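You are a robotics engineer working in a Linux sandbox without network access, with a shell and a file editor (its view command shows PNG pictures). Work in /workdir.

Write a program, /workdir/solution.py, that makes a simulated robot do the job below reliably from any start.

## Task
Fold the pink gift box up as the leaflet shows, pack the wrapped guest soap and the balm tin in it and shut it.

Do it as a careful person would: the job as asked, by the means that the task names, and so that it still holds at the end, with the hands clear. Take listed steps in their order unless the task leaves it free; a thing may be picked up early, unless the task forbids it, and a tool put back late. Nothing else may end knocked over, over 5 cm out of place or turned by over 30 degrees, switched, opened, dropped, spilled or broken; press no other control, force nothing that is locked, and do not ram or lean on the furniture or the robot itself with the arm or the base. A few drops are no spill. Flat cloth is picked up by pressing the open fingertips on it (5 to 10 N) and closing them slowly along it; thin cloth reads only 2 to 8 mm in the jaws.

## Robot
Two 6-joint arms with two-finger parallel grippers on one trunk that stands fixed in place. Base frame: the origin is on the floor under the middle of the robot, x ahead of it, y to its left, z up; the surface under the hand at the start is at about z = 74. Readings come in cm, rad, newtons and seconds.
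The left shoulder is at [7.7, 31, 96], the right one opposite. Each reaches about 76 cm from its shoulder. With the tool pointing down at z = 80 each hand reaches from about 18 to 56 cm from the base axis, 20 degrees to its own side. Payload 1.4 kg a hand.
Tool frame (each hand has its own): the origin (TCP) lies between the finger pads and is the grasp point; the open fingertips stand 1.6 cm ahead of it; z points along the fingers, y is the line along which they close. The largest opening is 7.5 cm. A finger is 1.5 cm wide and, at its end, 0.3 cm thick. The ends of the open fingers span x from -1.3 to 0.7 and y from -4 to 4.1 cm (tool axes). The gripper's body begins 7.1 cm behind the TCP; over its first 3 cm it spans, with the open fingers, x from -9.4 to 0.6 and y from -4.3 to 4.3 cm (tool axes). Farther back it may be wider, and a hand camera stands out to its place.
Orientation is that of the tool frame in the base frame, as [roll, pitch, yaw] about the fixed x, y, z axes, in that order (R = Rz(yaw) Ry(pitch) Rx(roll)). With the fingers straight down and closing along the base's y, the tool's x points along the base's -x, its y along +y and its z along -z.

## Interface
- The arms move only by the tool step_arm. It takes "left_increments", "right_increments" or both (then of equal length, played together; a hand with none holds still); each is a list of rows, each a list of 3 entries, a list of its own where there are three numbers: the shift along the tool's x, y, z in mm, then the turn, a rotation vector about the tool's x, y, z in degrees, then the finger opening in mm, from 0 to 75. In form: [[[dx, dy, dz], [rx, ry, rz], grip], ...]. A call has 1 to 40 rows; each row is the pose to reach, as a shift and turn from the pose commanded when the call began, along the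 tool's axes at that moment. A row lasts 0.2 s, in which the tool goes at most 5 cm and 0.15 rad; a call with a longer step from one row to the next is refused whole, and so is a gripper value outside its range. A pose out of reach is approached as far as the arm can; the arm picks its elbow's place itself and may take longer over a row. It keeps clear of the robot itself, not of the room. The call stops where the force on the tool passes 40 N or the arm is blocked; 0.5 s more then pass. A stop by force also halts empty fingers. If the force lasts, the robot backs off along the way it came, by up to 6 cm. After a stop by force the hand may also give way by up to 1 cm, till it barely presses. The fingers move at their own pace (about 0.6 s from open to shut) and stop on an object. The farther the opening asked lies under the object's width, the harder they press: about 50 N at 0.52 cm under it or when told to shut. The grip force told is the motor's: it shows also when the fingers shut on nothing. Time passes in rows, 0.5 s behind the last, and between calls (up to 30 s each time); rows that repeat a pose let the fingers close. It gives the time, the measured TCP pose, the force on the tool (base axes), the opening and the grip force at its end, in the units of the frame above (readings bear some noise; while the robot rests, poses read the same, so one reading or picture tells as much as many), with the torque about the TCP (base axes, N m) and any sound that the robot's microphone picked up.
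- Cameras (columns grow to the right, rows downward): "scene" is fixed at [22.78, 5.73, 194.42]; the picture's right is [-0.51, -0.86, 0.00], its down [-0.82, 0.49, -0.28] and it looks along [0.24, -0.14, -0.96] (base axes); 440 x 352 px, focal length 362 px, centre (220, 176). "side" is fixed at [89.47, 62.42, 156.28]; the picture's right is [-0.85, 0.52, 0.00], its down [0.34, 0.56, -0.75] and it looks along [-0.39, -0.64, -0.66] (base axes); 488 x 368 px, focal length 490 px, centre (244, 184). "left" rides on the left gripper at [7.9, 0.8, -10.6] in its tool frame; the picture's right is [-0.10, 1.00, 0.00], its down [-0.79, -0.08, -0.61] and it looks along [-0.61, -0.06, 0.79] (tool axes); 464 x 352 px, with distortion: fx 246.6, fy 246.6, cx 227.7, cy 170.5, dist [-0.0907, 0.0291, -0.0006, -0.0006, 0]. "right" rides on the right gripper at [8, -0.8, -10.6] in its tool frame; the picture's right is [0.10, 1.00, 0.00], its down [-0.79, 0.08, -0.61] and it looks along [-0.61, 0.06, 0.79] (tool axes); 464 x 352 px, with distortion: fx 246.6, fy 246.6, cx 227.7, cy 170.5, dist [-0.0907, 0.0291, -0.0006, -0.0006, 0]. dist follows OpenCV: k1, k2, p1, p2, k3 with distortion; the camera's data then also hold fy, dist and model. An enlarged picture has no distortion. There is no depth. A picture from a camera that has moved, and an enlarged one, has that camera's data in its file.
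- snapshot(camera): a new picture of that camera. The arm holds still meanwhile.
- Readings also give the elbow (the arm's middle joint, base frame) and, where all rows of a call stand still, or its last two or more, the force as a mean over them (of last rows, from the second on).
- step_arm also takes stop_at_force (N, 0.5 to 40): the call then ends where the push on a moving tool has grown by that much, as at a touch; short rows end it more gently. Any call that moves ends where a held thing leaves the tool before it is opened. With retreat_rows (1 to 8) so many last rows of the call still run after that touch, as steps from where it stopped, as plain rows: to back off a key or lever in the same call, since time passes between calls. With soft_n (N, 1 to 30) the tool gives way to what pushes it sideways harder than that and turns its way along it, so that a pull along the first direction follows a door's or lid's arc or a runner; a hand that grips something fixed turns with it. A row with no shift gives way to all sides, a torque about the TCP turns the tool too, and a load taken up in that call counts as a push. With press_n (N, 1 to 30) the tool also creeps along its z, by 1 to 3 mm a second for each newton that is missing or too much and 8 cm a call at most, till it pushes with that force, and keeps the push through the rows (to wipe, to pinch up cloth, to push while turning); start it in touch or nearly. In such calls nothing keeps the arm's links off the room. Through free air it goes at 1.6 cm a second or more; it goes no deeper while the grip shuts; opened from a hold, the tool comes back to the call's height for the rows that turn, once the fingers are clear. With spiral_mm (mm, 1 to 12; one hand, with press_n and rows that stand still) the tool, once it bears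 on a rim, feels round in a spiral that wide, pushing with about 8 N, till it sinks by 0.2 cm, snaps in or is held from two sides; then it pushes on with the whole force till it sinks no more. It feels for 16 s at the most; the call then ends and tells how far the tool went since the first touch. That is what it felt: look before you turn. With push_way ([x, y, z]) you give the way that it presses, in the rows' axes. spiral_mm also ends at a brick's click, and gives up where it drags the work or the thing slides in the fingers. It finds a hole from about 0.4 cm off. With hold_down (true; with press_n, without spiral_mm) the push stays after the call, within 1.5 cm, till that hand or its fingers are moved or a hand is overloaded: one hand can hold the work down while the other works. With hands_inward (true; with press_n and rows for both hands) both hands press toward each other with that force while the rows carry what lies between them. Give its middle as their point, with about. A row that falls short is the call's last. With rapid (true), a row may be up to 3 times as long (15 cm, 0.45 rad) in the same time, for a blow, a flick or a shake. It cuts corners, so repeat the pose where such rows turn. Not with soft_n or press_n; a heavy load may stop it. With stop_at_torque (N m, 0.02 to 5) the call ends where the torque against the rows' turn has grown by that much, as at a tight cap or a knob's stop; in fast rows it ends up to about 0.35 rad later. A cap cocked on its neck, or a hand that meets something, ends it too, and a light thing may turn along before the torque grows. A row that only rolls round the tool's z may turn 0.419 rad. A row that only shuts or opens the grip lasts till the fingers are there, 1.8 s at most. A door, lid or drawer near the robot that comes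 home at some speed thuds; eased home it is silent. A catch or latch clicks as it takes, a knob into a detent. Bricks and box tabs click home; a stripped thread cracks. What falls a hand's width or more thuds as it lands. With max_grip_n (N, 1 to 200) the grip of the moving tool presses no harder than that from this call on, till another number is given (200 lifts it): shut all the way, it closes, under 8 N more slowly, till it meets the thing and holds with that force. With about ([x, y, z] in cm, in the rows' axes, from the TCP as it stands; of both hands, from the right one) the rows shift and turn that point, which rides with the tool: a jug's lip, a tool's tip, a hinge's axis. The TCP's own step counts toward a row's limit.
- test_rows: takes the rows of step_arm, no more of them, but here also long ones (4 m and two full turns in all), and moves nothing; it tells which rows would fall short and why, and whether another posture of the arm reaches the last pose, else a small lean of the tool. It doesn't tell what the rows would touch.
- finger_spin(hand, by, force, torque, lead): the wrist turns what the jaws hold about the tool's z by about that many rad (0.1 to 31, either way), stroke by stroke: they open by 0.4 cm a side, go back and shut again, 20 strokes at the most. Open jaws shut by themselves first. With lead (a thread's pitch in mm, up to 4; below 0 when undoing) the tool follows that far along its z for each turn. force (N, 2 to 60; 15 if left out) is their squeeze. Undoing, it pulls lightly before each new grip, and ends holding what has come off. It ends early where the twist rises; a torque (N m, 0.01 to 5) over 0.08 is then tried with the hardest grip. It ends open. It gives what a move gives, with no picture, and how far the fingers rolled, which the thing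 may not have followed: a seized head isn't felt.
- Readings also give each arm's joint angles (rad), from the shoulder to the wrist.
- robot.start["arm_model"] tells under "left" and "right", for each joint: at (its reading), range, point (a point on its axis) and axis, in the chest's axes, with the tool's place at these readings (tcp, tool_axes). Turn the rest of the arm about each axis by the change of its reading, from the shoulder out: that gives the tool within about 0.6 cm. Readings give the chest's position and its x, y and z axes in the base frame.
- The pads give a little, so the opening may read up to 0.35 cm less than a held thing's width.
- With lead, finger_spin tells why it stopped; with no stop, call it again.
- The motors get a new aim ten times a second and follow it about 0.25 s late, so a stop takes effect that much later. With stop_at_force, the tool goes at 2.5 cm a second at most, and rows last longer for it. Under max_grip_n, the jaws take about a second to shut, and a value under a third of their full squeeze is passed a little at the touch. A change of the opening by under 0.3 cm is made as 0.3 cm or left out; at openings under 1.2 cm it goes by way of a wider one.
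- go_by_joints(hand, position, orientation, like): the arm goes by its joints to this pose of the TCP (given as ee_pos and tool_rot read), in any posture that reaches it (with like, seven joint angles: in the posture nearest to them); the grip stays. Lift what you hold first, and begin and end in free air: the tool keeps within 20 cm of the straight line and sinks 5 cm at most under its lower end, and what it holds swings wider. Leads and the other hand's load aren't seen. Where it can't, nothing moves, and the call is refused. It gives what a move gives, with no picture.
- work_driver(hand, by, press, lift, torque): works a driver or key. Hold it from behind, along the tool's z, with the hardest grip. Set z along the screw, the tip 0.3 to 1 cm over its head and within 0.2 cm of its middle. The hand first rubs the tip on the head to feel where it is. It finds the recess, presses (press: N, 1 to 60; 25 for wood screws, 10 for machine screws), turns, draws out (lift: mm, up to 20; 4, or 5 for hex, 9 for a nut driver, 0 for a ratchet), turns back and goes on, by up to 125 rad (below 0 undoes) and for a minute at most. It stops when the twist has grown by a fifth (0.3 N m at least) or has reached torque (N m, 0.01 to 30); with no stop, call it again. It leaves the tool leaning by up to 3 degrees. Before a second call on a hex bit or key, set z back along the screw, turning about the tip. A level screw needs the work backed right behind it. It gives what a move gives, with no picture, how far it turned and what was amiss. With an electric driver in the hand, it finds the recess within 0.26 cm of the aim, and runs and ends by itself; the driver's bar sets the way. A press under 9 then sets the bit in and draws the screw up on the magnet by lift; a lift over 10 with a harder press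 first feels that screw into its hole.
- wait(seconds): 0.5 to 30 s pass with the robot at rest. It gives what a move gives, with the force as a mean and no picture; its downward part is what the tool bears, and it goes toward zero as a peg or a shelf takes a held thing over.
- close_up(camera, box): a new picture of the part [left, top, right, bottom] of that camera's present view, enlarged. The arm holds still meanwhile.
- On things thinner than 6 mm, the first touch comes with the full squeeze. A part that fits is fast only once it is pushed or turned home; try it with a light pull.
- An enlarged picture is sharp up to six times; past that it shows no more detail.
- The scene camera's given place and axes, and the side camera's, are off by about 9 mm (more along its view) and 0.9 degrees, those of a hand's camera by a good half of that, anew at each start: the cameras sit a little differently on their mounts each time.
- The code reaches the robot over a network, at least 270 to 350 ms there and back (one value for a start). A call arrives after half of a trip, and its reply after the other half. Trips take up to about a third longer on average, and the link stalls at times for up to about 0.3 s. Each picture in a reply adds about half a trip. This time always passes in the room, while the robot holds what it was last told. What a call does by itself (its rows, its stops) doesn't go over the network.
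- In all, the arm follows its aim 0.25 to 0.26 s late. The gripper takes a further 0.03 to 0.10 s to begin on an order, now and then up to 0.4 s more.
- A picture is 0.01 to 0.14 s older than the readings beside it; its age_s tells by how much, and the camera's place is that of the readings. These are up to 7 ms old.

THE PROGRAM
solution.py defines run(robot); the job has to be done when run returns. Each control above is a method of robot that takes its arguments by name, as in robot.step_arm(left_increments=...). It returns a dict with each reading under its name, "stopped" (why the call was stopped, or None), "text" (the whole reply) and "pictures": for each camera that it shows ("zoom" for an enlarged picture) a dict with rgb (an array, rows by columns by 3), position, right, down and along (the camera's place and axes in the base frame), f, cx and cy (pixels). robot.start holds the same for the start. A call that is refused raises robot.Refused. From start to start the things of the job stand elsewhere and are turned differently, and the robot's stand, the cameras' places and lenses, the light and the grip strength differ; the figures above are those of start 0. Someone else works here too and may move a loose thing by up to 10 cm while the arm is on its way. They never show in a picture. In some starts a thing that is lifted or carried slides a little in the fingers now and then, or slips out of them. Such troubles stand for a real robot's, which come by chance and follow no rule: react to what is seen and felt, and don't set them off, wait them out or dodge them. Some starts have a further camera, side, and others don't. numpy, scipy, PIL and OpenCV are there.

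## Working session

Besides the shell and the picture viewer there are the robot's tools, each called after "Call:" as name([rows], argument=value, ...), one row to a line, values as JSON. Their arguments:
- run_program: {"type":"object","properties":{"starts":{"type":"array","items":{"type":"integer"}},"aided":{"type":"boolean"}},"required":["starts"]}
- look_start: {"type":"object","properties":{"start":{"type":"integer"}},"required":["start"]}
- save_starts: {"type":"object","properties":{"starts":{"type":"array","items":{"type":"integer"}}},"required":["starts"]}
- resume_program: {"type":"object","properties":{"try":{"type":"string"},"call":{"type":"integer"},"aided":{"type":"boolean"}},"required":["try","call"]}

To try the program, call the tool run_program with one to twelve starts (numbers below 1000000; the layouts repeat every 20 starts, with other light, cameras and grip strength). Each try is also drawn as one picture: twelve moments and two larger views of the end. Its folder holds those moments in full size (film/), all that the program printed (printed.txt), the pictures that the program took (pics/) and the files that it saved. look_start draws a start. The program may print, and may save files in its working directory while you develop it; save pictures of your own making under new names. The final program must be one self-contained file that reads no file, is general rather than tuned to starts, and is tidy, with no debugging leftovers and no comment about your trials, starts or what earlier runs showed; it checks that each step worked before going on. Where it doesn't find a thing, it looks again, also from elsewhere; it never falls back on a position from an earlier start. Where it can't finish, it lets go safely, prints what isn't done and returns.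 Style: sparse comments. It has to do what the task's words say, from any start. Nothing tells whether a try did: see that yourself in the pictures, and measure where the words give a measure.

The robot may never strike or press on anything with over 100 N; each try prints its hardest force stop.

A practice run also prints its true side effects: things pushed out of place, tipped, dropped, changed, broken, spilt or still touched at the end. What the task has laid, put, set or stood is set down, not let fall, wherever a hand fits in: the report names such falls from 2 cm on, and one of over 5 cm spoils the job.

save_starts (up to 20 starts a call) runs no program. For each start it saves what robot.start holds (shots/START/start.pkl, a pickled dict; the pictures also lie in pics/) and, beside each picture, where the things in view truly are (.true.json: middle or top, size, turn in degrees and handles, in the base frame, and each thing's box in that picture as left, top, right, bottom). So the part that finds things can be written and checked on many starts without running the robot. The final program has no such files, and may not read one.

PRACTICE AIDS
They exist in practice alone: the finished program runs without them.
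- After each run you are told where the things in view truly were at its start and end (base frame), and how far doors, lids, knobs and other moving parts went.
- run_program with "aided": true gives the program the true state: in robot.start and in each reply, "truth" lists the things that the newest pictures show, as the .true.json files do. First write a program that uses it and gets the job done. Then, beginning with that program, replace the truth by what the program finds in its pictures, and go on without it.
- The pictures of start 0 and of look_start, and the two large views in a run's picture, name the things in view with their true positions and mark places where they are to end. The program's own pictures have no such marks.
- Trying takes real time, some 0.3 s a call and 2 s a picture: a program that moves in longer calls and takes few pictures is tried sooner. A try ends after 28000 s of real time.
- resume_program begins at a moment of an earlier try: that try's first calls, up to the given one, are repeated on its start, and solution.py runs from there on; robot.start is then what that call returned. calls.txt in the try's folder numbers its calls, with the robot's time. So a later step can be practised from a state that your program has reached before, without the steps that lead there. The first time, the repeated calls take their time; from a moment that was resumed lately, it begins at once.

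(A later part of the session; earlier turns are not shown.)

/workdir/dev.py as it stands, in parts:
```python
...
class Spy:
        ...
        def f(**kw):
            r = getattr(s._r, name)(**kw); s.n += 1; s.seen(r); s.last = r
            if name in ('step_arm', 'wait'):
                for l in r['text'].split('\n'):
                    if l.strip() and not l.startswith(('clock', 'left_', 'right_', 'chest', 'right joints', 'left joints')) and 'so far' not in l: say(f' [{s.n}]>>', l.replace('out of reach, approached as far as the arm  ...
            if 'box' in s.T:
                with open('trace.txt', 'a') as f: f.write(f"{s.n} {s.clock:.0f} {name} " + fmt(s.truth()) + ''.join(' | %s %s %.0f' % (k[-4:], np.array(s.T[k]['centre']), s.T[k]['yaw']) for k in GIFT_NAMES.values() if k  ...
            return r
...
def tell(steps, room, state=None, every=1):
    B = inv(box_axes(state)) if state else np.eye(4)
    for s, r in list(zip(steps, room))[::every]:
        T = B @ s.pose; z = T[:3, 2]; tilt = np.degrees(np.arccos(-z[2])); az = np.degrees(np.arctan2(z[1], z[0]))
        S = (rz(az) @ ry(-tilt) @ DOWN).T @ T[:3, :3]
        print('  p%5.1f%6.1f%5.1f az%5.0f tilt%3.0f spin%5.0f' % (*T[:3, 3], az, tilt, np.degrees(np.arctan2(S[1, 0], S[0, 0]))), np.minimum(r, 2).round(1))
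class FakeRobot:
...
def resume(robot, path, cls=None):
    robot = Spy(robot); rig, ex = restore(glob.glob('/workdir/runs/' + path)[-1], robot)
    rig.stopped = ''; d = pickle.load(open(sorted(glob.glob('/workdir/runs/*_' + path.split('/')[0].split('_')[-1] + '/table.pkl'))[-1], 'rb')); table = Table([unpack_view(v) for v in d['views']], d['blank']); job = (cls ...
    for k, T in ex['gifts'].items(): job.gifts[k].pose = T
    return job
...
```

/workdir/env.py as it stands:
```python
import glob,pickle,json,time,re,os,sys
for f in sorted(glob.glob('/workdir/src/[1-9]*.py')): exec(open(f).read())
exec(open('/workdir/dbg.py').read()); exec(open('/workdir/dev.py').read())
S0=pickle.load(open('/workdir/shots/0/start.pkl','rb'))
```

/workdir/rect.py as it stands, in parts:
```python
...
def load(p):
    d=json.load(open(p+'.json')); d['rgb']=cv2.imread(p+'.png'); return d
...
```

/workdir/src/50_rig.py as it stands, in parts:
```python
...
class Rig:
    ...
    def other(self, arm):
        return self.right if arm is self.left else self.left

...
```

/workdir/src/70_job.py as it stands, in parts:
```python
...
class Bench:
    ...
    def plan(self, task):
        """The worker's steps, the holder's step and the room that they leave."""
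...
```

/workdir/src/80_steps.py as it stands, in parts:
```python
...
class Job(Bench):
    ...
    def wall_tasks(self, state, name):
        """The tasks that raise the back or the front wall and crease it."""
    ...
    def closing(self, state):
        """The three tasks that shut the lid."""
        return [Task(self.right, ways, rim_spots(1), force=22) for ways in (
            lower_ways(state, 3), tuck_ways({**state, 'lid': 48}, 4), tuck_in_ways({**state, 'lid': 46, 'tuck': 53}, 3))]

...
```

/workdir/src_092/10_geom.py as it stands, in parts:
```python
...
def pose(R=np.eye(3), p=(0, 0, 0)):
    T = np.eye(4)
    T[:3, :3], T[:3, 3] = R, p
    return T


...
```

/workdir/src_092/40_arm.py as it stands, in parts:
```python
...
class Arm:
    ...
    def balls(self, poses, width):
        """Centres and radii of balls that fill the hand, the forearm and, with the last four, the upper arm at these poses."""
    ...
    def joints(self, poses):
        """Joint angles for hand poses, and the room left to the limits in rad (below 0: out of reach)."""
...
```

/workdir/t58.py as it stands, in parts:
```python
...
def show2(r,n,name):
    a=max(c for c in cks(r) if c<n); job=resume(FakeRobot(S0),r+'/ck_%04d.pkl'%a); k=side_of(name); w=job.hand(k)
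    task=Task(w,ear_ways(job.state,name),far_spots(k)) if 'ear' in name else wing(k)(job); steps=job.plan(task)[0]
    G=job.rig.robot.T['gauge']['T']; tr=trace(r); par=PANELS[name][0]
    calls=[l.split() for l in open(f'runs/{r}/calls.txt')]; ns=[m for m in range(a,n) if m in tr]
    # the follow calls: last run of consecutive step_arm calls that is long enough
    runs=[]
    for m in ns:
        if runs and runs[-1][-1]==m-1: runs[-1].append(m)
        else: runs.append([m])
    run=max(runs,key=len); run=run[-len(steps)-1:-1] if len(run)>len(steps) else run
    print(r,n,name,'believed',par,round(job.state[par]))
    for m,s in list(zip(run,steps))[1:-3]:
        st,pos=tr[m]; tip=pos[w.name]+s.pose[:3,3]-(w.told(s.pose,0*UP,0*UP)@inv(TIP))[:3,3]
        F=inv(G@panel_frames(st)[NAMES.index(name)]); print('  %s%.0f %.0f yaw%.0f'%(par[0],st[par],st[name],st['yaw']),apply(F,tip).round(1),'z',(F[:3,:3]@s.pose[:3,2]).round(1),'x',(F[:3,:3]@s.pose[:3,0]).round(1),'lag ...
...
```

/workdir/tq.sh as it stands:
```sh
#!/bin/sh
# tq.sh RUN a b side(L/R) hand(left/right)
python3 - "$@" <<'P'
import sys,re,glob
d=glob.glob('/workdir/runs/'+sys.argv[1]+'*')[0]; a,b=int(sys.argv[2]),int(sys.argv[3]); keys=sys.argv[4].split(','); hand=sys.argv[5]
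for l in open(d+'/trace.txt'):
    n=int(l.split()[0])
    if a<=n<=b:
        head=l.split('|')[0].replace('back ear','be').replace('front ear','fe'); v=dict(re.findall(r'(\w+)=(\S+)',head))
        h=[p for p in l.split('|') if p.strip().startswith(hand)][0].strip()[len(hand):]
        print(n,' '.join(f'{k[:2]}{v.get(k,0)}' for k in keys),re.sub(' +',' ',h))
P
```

```bash
cd /workdir; export OMP_NUM_THREADS=1 OPENBLAS_NUM_THREADS=1; grep -A1 "^# lower_lid" runs/092_start33/log.txt | cut -c1-260; ./tq.sh 092_start33 1012 1032 x,y,yaw,lid,tuck,wingL,wingR right | grep -v "^$" | head -24;  ./tq.sh 092_start33 1040 1058 x,y,yaw,lid,tuck,wingL,wingR right | head -20; cat > t73.py <<'E'
from env import *
os.chdir('/tmp/mock')
for ck in sys.argv[1:]:
    job=resume(FakeRobot(S0),ck); print(ck,' '.join(f'{k}={job.state[k]:.1f}' for k in ('x','y','yaw','lid','tuck','wingL','wingR')))
    task=job.closing(job.state)[0]; steps,hold,room=job.plan(task); tell(steps[:4]+[hold],np.r_[room[:4],room[-1:]],job.state)
E
python t73.py 092_start33/ck_1011.pkl 092_start33/ck_1039.pkl 092_start33/ck_1084.pkl
```

```text
# lower_lid lid room [1.2 1.2 1.1 0.8] [1.2 1.8 1.  0.6] MOVED [-0.2  0.2 -2.8] err [ 0.  -0.1 -0.2] -16/-2 -16/-2 -16/-2 -16/-2 -16/-2 -16/-2 -16/-2 -16/-2 -16/-2 -16/-2 lag1.4 
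  => tL=95 iL=85 x=34.2 y=-13.4 yaw=-11.6 [n1039 t2585]
# lower_lid lid room [1.3 1.1 1.4 0.7] [1.4 2.  0.9 0.7] -5/-1 1/26 4/25 4/25 4/25 4/25 4/25 4/25 4/25 4/25 lag2.1 
  => lid=-1 tuck=25 x=33.9 yaw=-13.2 [n1066 t2665]
# lower_lid lid carry [ 40. -20.   0.] 
  => x=39.6 y=-20.0 yaw=-0.4 [n1084 t2734]
1012 x36.5 y-13.9 ya-1.7 li-8 tu0 wi90 wi87  w7.49 g0 [ 29.6 -30.8 102.3]
1013 x36.5 y-13.9 ya-1.7 li-8 tu0 wi90 wi87  w7.49 g0 [ 29.6 -30.8 102.3]
1014 x36.5 y-13.9 ya-1.7 li-8 tu0 wi90 wi87  w7.49 g0 [ 29.6 -30.8 102.3]
1015 x36.5 y-13.9 ya-1.7 li-8 tu0 wi90 wi87  w0.00 g0 [0]
1016 x36.2 y-13.8 ya-4.7 li-15 tu0 wi125 wi87  w7.49 g0 [ 29.6 -30.8 102.3]
1017 x36.2 y-13.8 ya-4.7 li-15 tu0 wi125 wi87  w0.00 g0 [0]
1018 x36.2 y-13.8 ya-4.7 li-15 tu0 wi125 wi87  w0.00 g44 [ 39. -17.9 99.2]
1019 x36.2 y-13.8 ya-4.7 li-15 tu-2 wi124 wi87  w0.00 g44 [ 45.6 -11.8 98.2]
1020 x36.2 y-13.8 ya-4.7 li-15 tu-2 wi123 wi87  w0.00 g45 [ 45.7 -11.9 98.2]
1021 x36.2 y-13.8 ya-4.7 li-16 tu-2 wi120 wi87  w0.00 g45 [ 45.9 -11.9 98.2]
1022 x36.2 y-13.8 ya-4.7 li-16 tu-2 wi120 wi87  w0.00 g45 [ 44.7 -11.6 97.9]
1023 x36.2 y-13.8 ya-4.5 li-16 tu-2 wi120 wi87  w0.00 g45 [ 36.8 -11.1 97.3]
1024 x36.2 y-13.8 ya-4.5 li-16 tu-2 wi120 wi87  w0.00 g45 [ 33.7 -10.7 96. ]
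1025 x36.2 y-13.8 ya-4.5 li-16 tu-2 wi121 wi87  w0.00 g44 [ 30.6 -10.3 93.6]
1026 x36.2 y-13.8 ya-4.5 li-16 tu-2 wi121 wi87  w0.00 g44 [ 28.2 -10.1 90.4]
1027 x36.2 y-13.8 ya-4.5 li-16 tu-2 wi121 wi87  w0.00 g44 [26.7 -9.9 86.7]
1028 x36.2 y-13.8 ya-4.5 li-16 tu-2 wi121 wi87  w0.00 g44 [26.4 -9.7 83.5]
1029 x36.2 y-13.8 ya-4.5 li-16 tu-2 wi122 wi87  w0.00 g44 [27.3 -9.9 87.9]
1030 x36.2 y-13.8 ya-4.5 li-16 tu-2 wi122 wi87  w0.00 g44 [ 30. -10.2 92.6]
1031 x36.2 y-13.8 ya-4.5 li-16 tu-2 wi122 wi87  w0.00 g45 [ 31.4 -10.3 94.3]
1032 x34.9 y-13.2 ya-10.5 li-8 tu-1 wi90 wi87  w0.00 g44 [ 31.4 -10.3 94.3]
1040 x34.9 y-13.2 ya-10.5 li-8 tu-1 wi90 wi87  w7.49 g0 [ 30.2 -28.9 101.8]
1041 x34.9 y-13.2 ya-10.5 li-8 tu-1 wi90 wi87  w7.49 g0 [ 30.2 -28.9 101.8]
1042 x34.9 y-13.2 ya-10.5 li-8 tu-1 wi90 wi87  w0.00 g0 [0]
1043 x34.9 y-13.2 ya-10.6 li-8 tu-1 wi90 wi87  w7.49 g0 [ 30.2 -28.9 101.8]
1044 x34.9 y-13.3 ya-10.6 li-8 tu-1 wi90 wi87  w0.00 g0 [0]
1045 x34.9 y-13.3 ya-10.6 li-8 tu-1 wi90 wi87  w0.00 g31 [ 46.3 -16.1 98. ]
1046 x34.9 y-13.3 ya-10.6 li-8 tu-1 wi90 wi87  w0.00 g31 [ 45.1 -12.8 97.6]
1047 x34.9 y-13.3 ya-10.6 li-8 tu-1 wi90 wi87  w0.00 g31 [ 45.1 -12.7 97.8]
1048 x34.9 y-13.3 ya-10.6 li-5 tu0 wi90 wi87  w0.00 g31 [ 43.5 -11.7 98.4]
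1049 x34.9 y-13.3 ya-10.7 li1 tu26 wi90 wi87  w0.00 g31 [ 38.7 -10.5 98.4]
1050 x34.6 y-13.4 ya-12.3 li4 tu25 wi90 wi87  w0.00 g32 [32.8 -9.5 96.6]
1051 x34.6 y-13.4 ya-12.3 li4 tu25 wi90 wi87  w0.00 g31 [28.6 -8.9 93.8]
1052 x34.6 y-13.4 ya-12.3 li4 tu25 wi90 wi87  w0.00 g31 [26.6 -8.2 90.5]
1053 x34.6 y-13.4 ya-12.3 li4 tu25 wi90 wi87  w0.00 g31 [25.5 -7.8 87.3]
1054 x34.6 y-13.4 ya-12.3 li4 tu25 wi90 wi87  w0.00 g31 [25.1 -7.6 84. ]
1055 x34.6 y-13.4 ya-12.3 li4 tu25 wi90 wi87  w0.00 g31 [26.2 -7.9 88.8]
1056 x34.6 y-13.4 ya-12.3 li4 tu25 wi90 wi87  w0.00 g31 [28.8 -8.4 93.2]
1057 x34.6 y-13.4 ya-12.3 li4 tu25 wi90 wi87  w0.00 g31 [30. -8.5 94.8]
1058 x34.6 y-13.4 ya-12.3 li-1 tu25 wi90 wi87  w0.00 g31 [30. -8.5 94.8]
092_start33/ck_1011.pkl x=35.7 y=-14.3 yaw=-3.0 lid=-8.9 tuck=-0.1 wingL=91.4 wingR=88.6
  p 10.0   3.0 22.1 az   93 tilt 24 spin  144 [1.2 2.  2.  0.9]
  p  8.5   3.0 22.3 az   63 tilt 12 spin  114 [1.4 2.  1.1 0.8]
  p  1.7   3.0 22.1 az   63 tilt 12 spin  114 [1.6 2.  1.3 1.4]
  p -2.1   3.0 20.6 az   63 tilt 12 spin  114 [2.  2.  1.8 2. ]
  p -2.0   8.5  7.1 az  -83 tilt 27 spin  -68 [1.2 1.8 1.  0.6]
092_start33/ck_1039.pkl x=34.1 y=-13.6 yaw=-11.6 lid=-9.2 tuck=-0.4 wingL=91.1 wingR=88.2
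  p 10.1   3.0 22.1 az  102 tilt 24 spin  144 [1.3 2.  2.  1. ]
  p  8.6   3.0 22.3 az   72 tilt 12 spin  114 [1.5 2.  1.4 0.7]
  p  1.8   3.0 22.1 az   72 tilt 12 spin  114 [1.6 2.  1.9 1.5]
  p -2.0   3.0 20.6 az   72 tilt 12 spin  114 [2. 2. 2. 2.]
  p -2.0   8.5  7.1 az  -80 tilt 26 spin  -69 [1.4 2.  0.9 0.7]
092_start33/ck_1084.pkl x=39.7 y=-20.0 yaw=-0.2 lid=-0.5 tuck=25.9 wingL=92.5 wingR=89.0
  p  5.5   3.0 23.0 az   60 tilt 12 spin  132 [1.3 2.  1.4 1.8]
  p  4.1   3.0 22.3 az   60 tilt 12 spin  132 [1.5 2.  1.5 2. ]
  p -0.2   3.0 21.2 az   60 tilt 12 spin  132 [1.7 2.  2.  2. ]
  p -3.7   3.0 19.2 az   60 tilt 12 spin  132 [2. 2. 2. 2.]
  p  2.0   8.5  7.1 az  -95 tilt 33 spin  -74 [0.8 2.  0.7 0.6]
```

```bash
cd /workdir; ./tq.sh 092_start33 1012 1020 lid,wingL left;  ./tq.sh 092_start33 1040 1051 lid,wingL left;  ./tq.sh 092_start33 1085 1094 x,y,lid,wingL left; python - <<'E'
import glob,json,cv2,numpy as np
fs=sorted(glob.glob('/workdir/runs/092_start33/pics/*_zoom.png'),key=lambda f:int(f.split('/')[-1].split('_')[0]))
print(json.load(open(fs[-5][:-3]+'json')).keys())
calls=[l.split() for l in open('/workdir/runs/092_start33/calls.txt') if 'close_up' in l]
print(len(fs),len(calls))
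idx={int(c[0]):f for c,f in zip(calls,fs)}
sel=[k for k in idx if 1012<k<1046]; print(sel)
cv2.imwrite('/workdir/v/a.png',np.hstack([cv2.imread(idx[k]) for k in (1015,1017,1042,1044)]))
E
```

```text
1012 li-8 wi90  w0.00 g44 [34.4 -1.7 94.8]
1013 li-8 wi90  w0.00 g44 [35. -4.3 85.2]
1014 li-8 wi90  w0.00 g43 [35. -4.5 85.2]
1015 li-8 wi90  w0.00 g0 [0]
1016 li-15 wi125  w0.00 g43 [37.1 -5.2 81.8]
1017 li-15 wi125  w0.00 g0 [0]
1018 li-15 wi125  w0.00 g43 [37.1 -5.2 81.8]
1019 li-15 wi124  w0.00 g44 [37. -5.3 81.7]
1020 li-15 wi123  w0.00 g43 [37. -5.3 81.7]
1040 li-8 wi90  w0.00 g45 [34.2 -0.5 94.6]
1041 li-8 wi90  w0.00 g44 [34.6 -3.5 85.2]
1042 li-8 wi90  w0.00 g0 [0]
1043 li-8 wi90  w0.00 g44 [34.5 -3.7 82.4]
1044 li-8 wi90  w0.00 g0 [0]
1045 li-8 wi90  w0.00 g45 [34.5 -3.7 82.3]
1046 li-8 wi90  w0.00 g45 [34.5 -3.7 82.3]
1047 li-8 wi90  w0.00 g45 [34.5 -3.7 82.3]
1048 li-5 wi90  w0.00 g44 [34.5 -3.7 82.3]
1049 li1 wi90  w0.00 g44 [34.5 -3.7 82.3]
1050 li4 wi90  w0.00 g44 [34.5 -3.8 82.4]
1051 li4 wi90  w0.00 g45 [34.5 -3.8 82.4]
1085 x40.4 y-19.7 li-1 wi90  w0.00 g45 [41. -4.2 92.9]
1086 x40.4 y-19.7 li-1 wi90  w0.00 g44 [ 42.8 -10.2 85.7]
1087 x40.4 y-19.7 li-1 wi90  w0.00 g45 [ 42.4 -10. 84.8]
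1088 x40.4 y-19.7 li-1 wi90  w0.00 g44 [ 42.7 -10.2 85.2]
1089 x40.4 y-19.7 li-1 wi90  w0.00 g0 [0]
1090 x40.4 y-19.7 li-1 wi90  w0.00 g45 [ 42.6 -10.1 82.1]
1091 x40.4 y-19.7 li-1 wi90  w0.00 g0 [0]
1092 x40.4 y-19.7 li-1 wi90  w0.00 g44 [ 42.6 -10.1 82.1]
1093 x40.4 y-19.7 li-1 wi90  w0.00 g44 [ 42.6 -10.1 82.1]
1094 x40.4 y-19.7 li-1 wi90  w0.00 g45 [ 42.6 -10.1 82.1]
dict_keys(['position', 'right', 'down', 'along', 'f', 'cx', 'cy', 'age_s'])
178 178
[1015, 1017, 1033, 1037, 1042, 1044]
```

View /workdir/v/a.png

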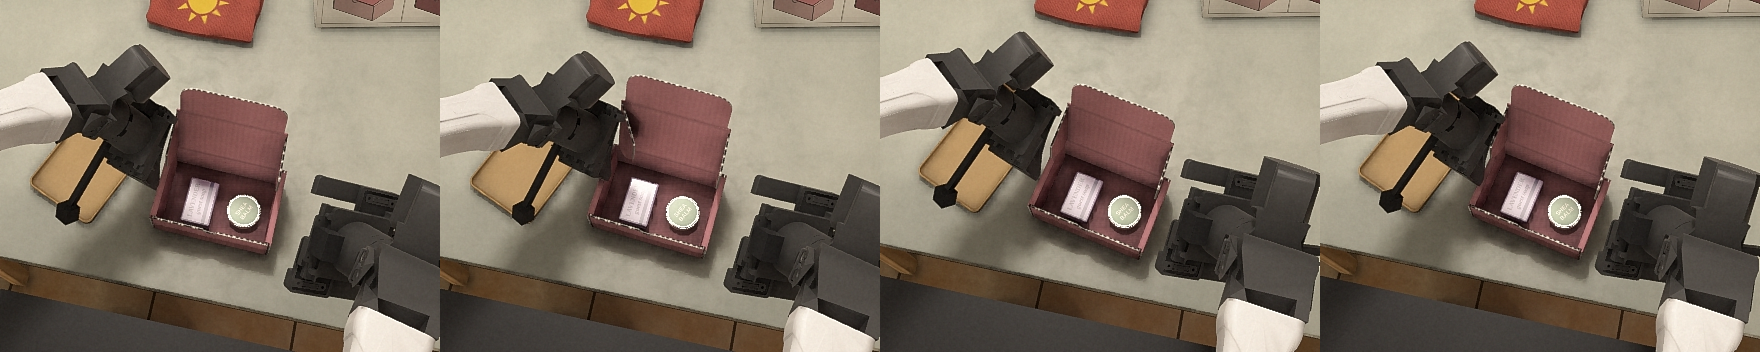

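```bash
cd /workdir; export OMP_NUM_THREADS=1 OPENBLAS_NUM_THREADS=1; cat > t73.py <<'E'
import env
from env import *
os.chdir('/tmp/mock')
cks=[]
for r in sys.argv[1:]:
    txt=open(f'/workdir/runs/{r}/log.txt').read(); i=txt.index('# lower_lid'); j=txt.index('room',i)
    cks.append(r+'/ck_%04d.pkl'%int(re.findall(r'\[n(\d+) t',txt[:j])[-1]))
h0=env.hold_way
for ck in cks:
    job=resume(FakeRobot(S0),ck); print(ck,' '.join(f'{k}={job.state[k]:.1f}' for k in ('x','y','yaw','lid')))
    for w in (None,70,55):
        env.hold_way=lambda states,spots,force: h0(states+[{**s,'wingL':w} for s in states if w and s['lid']<40],spots,force)
        task=job.closing(job.state)[0]; steps,hold,room=job.plan(task); print(w,room[:-1].min(0).round(1),end=''); tell([hold],room[-1:],job.state)
E
python t73.py 092_start33 092_start22 092_start29 092_start38 091_start16
```

```text
092_start33/ck_1011.pkl x=35.7 y=-14.3 yaw=-3.0 lid=-8.9
None [1.2 1.2 1.1 0.8]  p -2.0   8.5  7.1 az  -83 tilt 27 spin  -68 [1.2 1.8 1.  0.6]
70 [1.3 1.2 2.  0.7]  p  0.0   8.5  7.1 az  -88 tilt 50 spin  -55 [0.1 2.  0.  0.3]
55 [1.3 1.2 1.4 0.7]  p -2.0   8.5  7.1 az -102 tilt 40 spin  -65 [ 1.1  2.   0.4 -0.4]
092_start22/ck_1085.pkl x=40.3 y=-13.6 yaw=0.6 lid=-10.0
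None [1.2 1.5 2.  0.4]  p  0.0   8.5  7.1 az -113 tilt 36 spin -112 [1.1 2.  1.8 1.2]
70 [1.2 1.5 2.  0.4]  p  2.0   8.5  7.1 az -113 tilt 36 spin -130 [0.9 2.  1.1 0.6]
55 [1.2 1.5 2.  0.4]  p  2.0   8.5  7.1 az -130 tilt 50 spin  158 [0.3 2.  0.7 0.3]
092_start29/ck_0885.pkl x=39.4 y=-11.4 yaw=-12.5 lid=-12.3
None [1.1 1.4 2.  0.7]  p -0.0   8.5  7.1 az -100 tilt 36 spin  -94 [1.3 2.  1.5 1.3]
70 [1.1 1.4 2.  0.7]  p  2.0   8.5  7.1 az  -96 tilt 48 spin  -72 [0.9 2.  0.9 1. ]
55 [1.1 1.4 2.  0.7]  p  2.0   8.5  7.1 az -116 tilt 50 spin  149 [0.3 2.  0.5 0.2]
092_start38/ck_0874.pkl x=41.3 y=-8.6 yaw=-12.8 lid=-10.4
None [1.  1.2 2.  0.8]  p -2.0   8.5  7.1 az -100 tilt 36 spin -112 [1.3 2.  2.  1.8]
70 [1.  1.2 1.4 0.8]  p  2.0   8.5  7.1 az -108 tilt 34 spin  175 [0.8 2.  0.9 1.3]
55 [1.  1.2 2.  0.8]  p  2.0   8.5  7.1 az -112 tilt 51 spin  137 [0.2 2.  0.6 0.2]
091_start16/ck_0945.pkl x=37.2 y=-6.8 yaw=-0.2 lid=-8.9
None [0.8 1.7 2.  0.8]  p  2.0   8.5  7.1 az -112 tilt 36 spin -112 [1.3 2.  2.  1.4]
70 [0.8 1.7 2.  0.8]  p  2.0   8.5  7.1 az -108 tilt 48 spin  -90 [0.9 2.  2.  1.1]
55 [0.8 1.7 2.  0.8]  p  2.0   8.5  7.1 az -126 tilt 63 spin  173 [0.5 2.  2.  1. ]
```

```bash
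cd /workdir; export OMP_NUM_THREADS=1 OPENBLAS_NUM_THREADS=1; sed -i 's/(None,70,55)/(80,)/' t73.py; python t73.py 092_start33 092_start22 092_start29 092_start38 091_start16 092_start34 091_start8 091_start14 2>&1 | paste - - ; ./tq.sh 092_start22 92 135 x,y,yaw,back,lid,tuck right | grep -v "\[0\]" | head -26
```

```text
Traceback (most recent call last):	  File "/workdir/t73.py", line 6, in <module>
ValueError: substring not found	
92 x34.2 y-12.9 ya-96.8 ba0 li0 tu0  w7.48 g0 [ 25. -36.4 93.9]
94 x34.2 y-12.9 ya-96.8 ba0 li0 tu0  w7.48 g0 [ 25.1 -36.4 93.9]
96 x34.2 y-12.9 ya-96.8 ba0 li0 tu0  w7.16 g0 [ 31.4 -39.9 79.7]
97 x34.2 y-12.9 ya-96.8 ba0 li0 tu0  w7.16 g0 [ 31. -40. 77.8]
98 x34.2 y-12.9 ya-96.8 ba0 li0 tu0  w7.16 g0 [ 31. -39.9 75.8]
99 x34.2 y-12.9 ya-96.8 ba0 li0 tu0  w7.16 g0 [ 31. -39.9 75.8]
100 x34.2 y-12.9 ya-96.8 ba0 li0 tu0  w7.20 g2 [ 31. -39.7 75.8]
101 x34.2 y-12.9 ya-96.8 ba0 li0 tu0  w7.24 g3 [ 31. -38.8 75.8]
102 x34.2 y-12.9 ya-96.8 ba0 li0 tu0  w7.20 g1 [ 31. -39.4 77. ]
103 x34.2 y-12.9 ya-96.8 ba0 li0 tu0  w7.20 g0 [ 31. -40.3 78. ]
104 x34.2 y-12.9 ya-96.8 ba0 li0 tu0  w7.16 g0 [ 31. -40.5 77.9]
105 x34.2 y-12.9 ya-96.8 ba0 li0 tu0  w7.16 g0 [ 30.8 -40.7 78. ]
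106 x34.2 y-12.9 ya-96.8 ba0 li0 tu0  w7.16 g0 [ 30.9 -40. 77.1]
107 x34.2 y-12.9 ya-96.8 ba0 li0 tu0  w7.16 g0 [ 30.9 -39.4 76. ]
108 x34.2 y-12.9 ya-96.8 ba0 li0 tu0  w7.16 g0 [ 30.9 -39.5 76. ]
109 x34.2 y-12.9 ya-96.8 ba0 li0 tu0  w7.20 g1 [ 31. -39.1 76. ]
110 x34.2 y-12.9 ya-96.8 ba0 li0 tu0  w7.20 g2 [ 31.1 -38.5 75.8]
111 x34.2 y-12.9 ya-96.8 ba0 li0 tu0  w7.20 g1 [ 31. -39.2 77. ]
112 x34.2 y-12.9 ya-96.8 ba0 li0 tu0  w7.20 g1 [ 30.9 -40.2 77.9]
113 x34.2 y-12.9 ya-96.8 ba0 li0 tu0  w7.20 g0 [ 30.9 -40.7 78.2]
114 x34.2 y-12.8 ya-96.8 ba0 li0 tu0  w7.16 g0 [ 30.7 -37.8 81.3]
115 x34.2 y-12.8 ya-96.8 ba0 li0 tu0  w7.16 g0 [ 30.8 -35.8 88. ]
116 x34.2 y-12.8 ya-96.8 ba0 li0 tu0  w4.00 g0 [ 31.3 -32.4 92.9]
117 x34.2 y-12.8 ya-96.8 ba0 li0 tu0  w3.08 g0 [ 32. -26.4 96.6]
118 x34.2 y-12.8 ya-96.8 ba0 li0 tu0  w3.08 g0 [ 33.2 -19. 98.1]
119 x34.2 y-12.8 ya-96.8 ba0 li0 tu0  w3.08 g0 [ 34. -11.7 97.1]
```

```bash
cd /workdir; export OMP_NUM_THREADS=1 OPENBLAS_NUM_THREADS=1; python t73.py 092_start33 092_start22 092_start29 092_start38 091_start16 092_start34 091_start8 2>&1 | paste - - ; ./tq.sh 092_start22 229 256 x,y,back,lid,tuck right | grep -v "\[0\]" | sed -n 4,23p; for r in runs/09[12]_* runs/08[78]_*; do grep -hE -A3 "^# raise_(wall|side)" $r/log.txt | grep -E "room" | grep -vE " (8|9|10)[0-9] [0-9]+ [0-9]+ [0-9]+ lag" | sed "s|^|${r:5} |" | cut -c1-170; done
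```

```text
092_start33/ck_1011.pkl x=35.7 y=-14.3 yaw=-3.0 lid=-8.9	80 [1.3 1.2 1.7 0.7]  p -2.0   8.5  7.1 az  -86 tilt 31 spin  -81 [0.9 1.7 0.5 0.8]
092_start22/ck_1085.pkl x=40.3 y=-13.6 yaw=0.6 lid=-10.0	80 [1.2 1.5 2.  0.4]  p  0.0   8.5  7.1 az -113 tilt 36 spin -112 [1.1 2.  1.8 1. ]
092_start29/ck_0885.pkl x=39.4 y=-11.4 yaw=-12.5 lid=-12.3	80 [1.1 1.4 2.  0.7]  p -0.0   8.5  7.1 az -100 tilt 36 spin  -94 [1.3 2.  1.5 1.1]
092_start38/ck_0874.pkl x=41.3 y=-8.6 yaw=-12.8 lid=-10.4	80 [1.  1.2 2.  0.8]  p -2.0   8.5  7.1 az -100 tilt 36 spin  -94 [1.5 2.  1.9 1. ]
091_start16/ck_0945.pkl x=37.2 y=-6.8 yaw=-0.2 lid=-8.9	80 [0.8 1.7 2.  0.8]  p  2.0   8.5  7.1 az -112 tilt 36 spin -112 [1.3 2.  2.  1.2]
092_start34/ck_0842.pkl x=39.2 y=-14.2 yaw=-12.4 lid=-10.3	80 [1.  1.3 2.  0.7]  p  0.0   8.5  7.1 az -100 tilt 36 spin -113 [1.  2.  2.  1.2]
091_start8/ck_0934.pkl x=36.0 y=-6.6 yaw=0.9 lid=-10.7	80 [0.9 1.4 2.  0.8]  p  2.0   8.5  7.1 az -113 tilt 36 spin -112 [1.3 2.  2.  1.1]
234 x36.4 y-19.5 ba0 li0 tu1  w7.16 g0 [ 30.7 -46. 79.7]
235 x36.4 y-19.5 ba0 li0 tu1  w7.16 g0 [ 30.5 -46.1 77.6]
236 x36.4 y-19.5 ba0 li0 tu1  w7.16 g0 [ 30. -46. 77.4]
237 x36.4 y-19.5 ba0 li0 tu1  w7.16 g0 [ 30.1 -46.2 77.4]
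238 x36.4 y-19.5 ba0 li0 tu1  w7.16 g0 [ 30.3 -46.3 75.9]
239 x36.4 y-19.5 ba0 li0 tu1  w7.16 g0 [ 30.4 -46.2 75.9]
240 x36.4 y-19.5 ba0 li0 tu1  w7.16 g1 [ 30.4 -46. 75.9]
241 x36.4 y-19.5 ba0 li0 tu1  w7.20 g2 [ 30.6 -44.9 75.9]
242 x36.4 y-19.5 ba0 li0 tu1  w7.20 g2 [ 30.5 -45.4 77.1]
243 x36.4 y-19.5 ba0 li0 tu1  w7.16 g0 [ 30.4 -46.4 78.1]
244 x36.4 y-19.5 ba0 li0 tu1  w7.12 g0 [ 30.3 -46.6 78.1]
245 x36.4 y-19.5 ba0 li0 tu1  w7.16 g0 [ 30.1 -46.9 78.1]
246 x36.4 y-19.5 ba0 li0 tu1  w7.12 g0 [ 30.1 -46.3 77.2]
247 x36.4 y-19.5 ba0 li0 tu1  w7.12 g0 [ 30.3 -45.7 76.1]
248 x36.4 y-19.5 ba0 li0 tu1  w7.12 g0 [ 30.3 -45.7 76. ]
249 x36.4 y-19.5 ba0 li0 tu1  w7.16 g0 [ 30.4 -45.5 76. ]
250 x36.4 y-19.5 ba0 li0 tu1  w7.20 g2 [ 30.5 -45.1 75.8]
251 x36.4 y-19.5 ba0 li0 tu1  w7.20 g1 [ 30.4 -45.4 77.1]
252 x36.4 y-19.5 ba0 li0 tu1  w7.16 g0 [ 30.3 -46.2 78. ]
253 x36.4 y-19.5 ba1 li1 tu1  w7.16 g0 [ 29.7 -46.5 78.3]
091_start10 # roll_side innerL room [0.5 0.8 2.  0.3] [2.  2.6 1.2 1.6] 45/1/1 45/1/1 45/1/1 45/1/1 45/1/1 45/1/1 45/1/1 lag0.6 45/1/1 69/1/1 90/9/8 90/36/13 90/75/12 90/
091_start10 # roll_side innerR room [1.2 1.  2.  0.8] [1.2 2.3 0.8 2.7] 45/4/1 69/4/1 90/10/6 90/39/12 90/67/11 90/93/9 90/100/18 90/100/36 90/100/50 90/99/61 90/82/84 la
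091_start11 # roll_side innerR room [1.7 0.8 2.  0.8] [1.2 2.3 0.8 2.7] 46/7/1 70/7/1 90/14/6 90/39/12 90/68/11 90/93/10 90/99/21 90/99/37 90/99/52 90/98/63 90/79/89 lag1
091_start15 # raise_wall front room [0.4 4.3 0.3 1. ] [ 0.6  1.7  0.4 -0. ] MOVED [2.4 0.8 1.2] err [-0.1 -0.1  0.1] 
091_start15 # roll_side innerR room [1.  2.1 2.  0.8] [1.1 1.9 1.2 2.7] 47/5/1 70/5/1 90/12/7 90/39/12 90/67/11 90/90/9 90/100/17 90/99/33 90/100/49 90/99/61 90/82/84 lag
091_start8 # roll_side innerL room [0.6 0.9 2.  0.2] [2.  2.6 1.2 1.6] 45/3/1 45/3/1 45/3/1 45/3/1 45/3/1 45/3/1 45/3/1 lag0.6 45/3/1 69/3/1 90/10/7 90/39/12 90/74/11 90/
092_start22 # raise_wall back room [1.2 1.  2.  2.5] [1.5 2.6 1.8 2. ] -0 -0 -0 -0 0 -0 -0 -0 -0 -0 -0 -0 -0 -0 0 0 2 0 0 0 0 0 0 0 0 lag1.5 
092_start22 # raise_wall back room [1.2 1.1 2.  2.5] [1.5 2.6 1.7 2. ] 0 0 0 0 0 0 0 0 0 0 0 0 0 0 0 0 2 0 0 0 0 0 0 0 0 lag1.5 
092_start22 # raise_side outerR room [1.2 2.3 0.5 0.8] [0.7 2.3 0.8 0.4] 0 0 -0 -0 0 0 0 0 0 0 0 0 0 0 0 0 0 0 0 0 0 0 0 0 0 lag1.0 
092_start22 # roll_side innerR room [1.5 1.6 2.  0.6] [1.1 2.2 1.  2.7] 44/1/1 70/1/1 90/11/8 90/45/12 90/73/10 90/96/9 90/99/25 90/98/37 90/99/51 90/98/63 90/81/86 lag1.
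092_start29 # roll_side innerR room [1.3 1.  2.  0.8] [1.2 2.3 0.8 2.7] 46/3/1 71/3/1 90/11/7 90/40/13 90/65/12 90/91/10 90/99/17 90/99/36 90/99/52 90/98/62 90/83/83 lag1
092_start34 # roll_side innerL room [0.7 0.9 2.  0.5] [2.  2.6 1.4 1.6] 45/1/1 45/1/1 45/1/1 45/1/1 45/1/1 45/1/1 45/1/1 lag0.7 46/1/1 69/1/1 90/9/7 90/39/12 90/80/11 90/
092_start34 # roll_side innerR room [1.8 0.9 2.  0.8] [1.2 2.2 1.2 2.7] 45/6/1 69/6/1 90/12/6 90/38/12 90/66/11 90/94/9 90/99/23 90/99/39 90/99/52 90/98/62 90/83/84 lag0.
092_start38 room [0.6 3.3 0.3 0.9] [0.7 1.  0.2 0.8] 0 0 0 0 1 1 1 1 1 1 1 1  [193]>> stopped in row 2 (right hand): the force on the tool passed its limit at 40 N (the r
092_start38 # roll_side innerR room [1.1 0.9 2.  0.7] [1.2 2.3 0.8 2.7] 45/1/1 69/2/1 90/6/5 90/38/12 90/66/12 90/91/9 90/100/18 90/100/35 90/100/50 90/99/61 90/86/80 lag
087_start2 # raise_wall back room [0.6 0.9 2.  0.9] [1.5 3.2 1.8 3.3] -0 -0 -0 -0 0 0 0 -0 -0 -0 -0 -0 -0 -0 0 0 2 0 0 0 0 0 0 0 0 lag1.5 
087_start2 # raise_wall front room [ 1.3  3.2  2.  -0. ] [0.9 0.7 0.1 0.2] 0 0 0 0 1 1 1 1 1 1 1 1 1 2 2 6  [282]>> stopped in row 2 (right hand): the force on the tool p
087_start2 # roll_side innerL room [0.9 0.9 1.5 0.6] [2.  2.9 1.5 1.6] 43/3/1 43/3/1 43/3/1 43/3/1 43/3/1 43/3/1 43/3/1 lag0.7 44/3/1 68/3/1 90/8/6 90/35/12 90/77/11 90/9
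087_start2 # roll_side innerR room [1.7 1.1 2.  0.8] [1.2 2.4 0.8 2.7] 45/7/1 69/7/1 90/14/6 90/40/12 90/70/10 90/95/9 90/99/22 90/99/39 90/99/53 90/98/63 90/84/83 lag1.0
087_start6 # roll_side innerR room [1.8 0.7 2.  0.8] [1.3 2.6 1.  0.7] 46/6/1 70/6/1 90/13/7 90/40/12 90/68/10 90/93/9 90/100/18 90/100/37 90/100/51 90/99/60 90/82/84 lag
087_start7 # roll_side innerR room [1.6 1.  2.  0.8] [1.3 2.6 1.4 0.7] 44/7/1 69/7/1 90/14/6 90/38/12 90/68/12 90/95/10 90/99/19 90/99/37 90/99/52 89/95/66 90/80/87 lag0.
087_start9 # raise_wall front room [ 2.   2.5  0.3 -0. ] [1.4 0.5 0.1 0.4] MOVED [-0.1 -0.7  1.7] err [-0.1 -0.8  1.6] 
087_start9 # roll_side innerR room [1.8 1.1 2.  0.8] [1.2 2.3 0.8 2.7] 45/5/1 71/5/1 90/14/9 90/38/13 90/66/12 90/91/10 90/100/18 90/100/37 90/100/51 90/99/61 90/85/81 la
088_start0 # roll_side innerR room [1.8 0.9 2.  0.8] [1.3 2.5 1.1 0.7] 46/7/1 70/7/1 90/13/6 90/37/13 90/66/12 90/94/10 90/99/23 90/99/37 90/98/49 90/98/62 90/80/88 lag1.
088_start1 # raise_wall front room [ 0.8  3.4  0.5 -0. ] [ 0.7  1.8  0.5 -0.1] MOVED [2.5 1.  2.3] err [-0.  -0.2 -0.2] 
088_start2 # raise_wall front room [ 1.9  2.8  0.3 -0. ] [0.3 0.9 0.1 0.6] 0 0 0 0 1 1 1 1 1 1 1 1 1 2 2 6  [198]>> stopped in row 2 (right hand): the force on the tool p
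088_start3 # roll_side innerL room [0.5 1.  2.  0.2] [0.8 3.  0.9 1.2] 45/1/1 45/1/1 45/1/1 45/1/1 45/1/1 45/1/1 45/1/1 lag0.7 46/1/1 71/1/1 90/8/7 90/37/12 90/75/12 90/9
088_start3 # roll_side innerR room [1.5 1.  2.  0.8] [1.  2.  0.9 2.7] 46/7/1 71/7/1 90/15/7 90/37/13 90/67/12 90/90/9 90/99/19 90/99/36 89/98/52 90/99/61 90/81/87 lag1.1grep: runs/092_start39/log.txt: No such file or directory
```

```bash
cd /workdir; export OMP_NUM_THREADS=1 OPENBLAS_NUM_THREADS=1; sed -n '/^class Arm/,$p' src/40_arm.py | sed -n '/def balls/,/^$/p;/def told/,/^$/p;/def give/,/^$/p;/def order/,/^$/p;/def note/,/^$/p'; cat > t74.py <<'E'
import env
from env import *
os.chdir('/tmp/mock')
for ck in sys.argv[1:]:
    job=resume(FakeRobot(S0),ck); print(ck,' '.join(f'{k}={job.state[k]:.1f}' for k in ('x','y','yaw','lid')))
    task=job.wall_tasks(job.state,'front')[0]; steps,hold,room=job.plan(task); h=job.rig.other(task.worker)
    tell([hold],room[-1:],job.state); print(h.joints(hold.pose)[0].round(2))
    (hc,),hr=h.balls(hold.pose[None],0)
    for i in (1,4,6,9,12,13,16,18,20):
        s=steps[i]; (c,),r=task.worker.balls(s.pose[None],s.grip); d=norm(c[:,None]-hc,axis=-1)-r[:,None]-hr; a,b=np.unravel_index(d.argmin(),d.shape)
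        print(i,'gap %.1f'%d.min(),a-len(r),b-len(hr),c[a].round(0),room[i].round(1),end=' | ')
    print()
E
python t74.py 092_start38/ck_0173.pkl 092_start38/ck_0205.pkl; ./tq.sh 092_start38 178 196 x,y,front right | grep -v "\[0\]" | cut -d' ' -f1,5- | tr '\n' ';'; grep -o "\[193\]>>.*" runs/092_start38/log.txt | cut -c1-200
```

```text
    def note(self, reply):
        self.q = np.array(reply[self.name + '_joint angles'])[self.live]
        self.read = pose(Rotation.from_euler('xyz', reply[self.name + '_tool_rot']).as_matrix(),
                         reply[self.name + '_ee_pos'])
        self.width, self.squeeze = reply[self.name + '_width'], reply[self.name + '_gripper_force']

    def balls(self, poses, width):
        """Centres and radii of balls that fill the hand, the forearm and, with the last four, the upper arm at these poses."""
        hand, q = hand_balls(width), self.joints(poses)[0]
        centres = spread(poses, hand[:, :3])
        swing, slope = -self.side * q[:, 0], np.cumsum(q[:, 1:4], 1)

    def give(self, q, force, torque):
        """How far the joints yield under a load at the fingertips, and how far that turns the hand."""
        T, points, axes = self.chain(q)
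        give = (np.cross(axes, (T @ TIP)[..., None, :3, 3] - points) @ force + axes @ torque) / 100 / JOINT_STIFFNESS
        return give, norm((give[..., None] * axes).sum(-2), axis=-1)

    def told(self, poses, force, torque):
        """The hand poses to command so that the hand truly comes to these, exerting that force and torque."""
        q = self.joints(inv(self.base(self.error)) @ poses)[0]
        q = q - self.sag(q, self.error)
        give, turn = self.give(q, force, torque)
        give /= np.maximum(1, turn / MOST_GIVE)[..., None]
        return self.chain(q + give)[0] @ inv(self.true_tool(q, self.error)) @ poses

    def order(self, step):
        return self.told(step.pose, step.force, step.torque) @ inv(TIP)

092_start38/ck_0173.pkl x=40.7 y=-16.9 yaw=-71.5 lid=-6.5
  p -0.0  -2.0  0.3 az  110 tilt 34 spin    7 [0.7 1.  0.2 0.8]
[ 0.28  0.42  2.46 -0.3   1.35 -0.2 ]
1 gap 3.8 -21 -34 [41. -9. 86.] [1.3 4.  1.1 6. ] | 4 gap 2.6 -21 -34 [ 41. -11.  86.] [0.6 4.3 0.3 6. ] | 6 gap 6.4 -62 -34 [40. -7. 83.] [2.6 3.5 1.3 3.8] | 9 gap 5.4 -46 -34 [41. -8. 84.] [3.7 3.6 1.8 5.7] | 12 gap 3.4 -21 -34 [ 41. -10.  86.] [1.  4.1 0.9 6. ] | 13 gap 2.6 -21 -34 [ 41. -11.  86.] [0.6 4.3 0.3 6. ] | 16 gap 8.2 -88 -59 [41. -8. 80.] [3.  3.7 2.  1.5] | 18 gap 6.2 -80 -34 [42. -9. 83.] [2.3 3.9 1.1 0.9] | 20 gap 6.3 -80 -34 [41. -9. 82.] [2.7 4.  1.3 4.4] | 
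092_start38/ck_0205.pkl x=40.9 y=-17.1 yaw=-72.0 lid=-6.3
  p -2.0  -3.5  0.3 az  124 tilt 37 spin   26 [1.  0.8 0.4 0.9]
[ 0.22  0.43  2.47 -0.29  1.18 -0.13]
1 gap 4.8 -21 -34 [41. -9. 86.] [1.1 4.1 1.5 6. ] | 4 gap 3.6 -21 -34 [ 41. -11.  86.] [0.4 4.4 0.5 6. ] | 6 gap 6.8 -88 -71 [ 41. -10.  79.] [2.6 3.6 1.6 3.8] | 9 gap 6.4 -46 -34 [41. -8. 84.] [3.5 3.7 2.  5.7] | 12 gap 4.5 -21 -34 [ 41. -10.  86.] [0.9 4.2 1.2 6. ] | 13 gap 3.6 -21 -34 [ 41. -11.  86.] [0.4 4.4 0.5 6. ] | 16 gap 7.8 -88 -59 [40. -9. 80.] [3.  3.3 2.  2.4] | 18 gap 6.3 -88 -51 [ 41. -11.  82.] [2.2 3.4 1.  1. ] | 20 gap 6.5 -88 -59 [ 41. -10.  81.] [2.6 3.6 1.4 4.5] | 
179  w0.00 g41 [ 37.7 -18.6 75.2];180  w0.00 g41 [ 37.7 -18.6 75.2];181  w0.00 g41 [ 37.7 -18.6 75.2];182  w0.00 g40 [ 37.8 -18.6 75.2];183  w0.00 g41 [ 37.8 -18.6 75.2];184  w0.00 g41 [ 37.6 -18.4 75.2];185  w0.00 g41 [ 37.6 -18.4 75.2];186  w0.00 g41 [ 37.6 -18.4 75.2];187  w0.00 g41 [ 37.7 -18.6 75.2];188  w0.00 g41 [ 37.7 -18.6 75.2];189  w0.00 g41 [ 37.7 -18.6 75.2];190  w0.00 g41 [ 37.7 -18.6 75.2];191  w0.00 g41 [ 37.7 -18.6 75.2];192  w0.00 g41 [ 37.7 -18.6 75.2];193  w0.00 g0 [ 38. -18.4 75.5];194  w0.00 g0 [ 38. -18.3 75.5];195  w0.00 g0 [ 37.3 -18.7 77.9];196  w0.00 g0 [ 37.3 -18.7 77.9];[193]>> stopped in row 2 (right hand): the force on the tool passed its limit at 40 N (the readings are from after the 1 lag0.4 
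```

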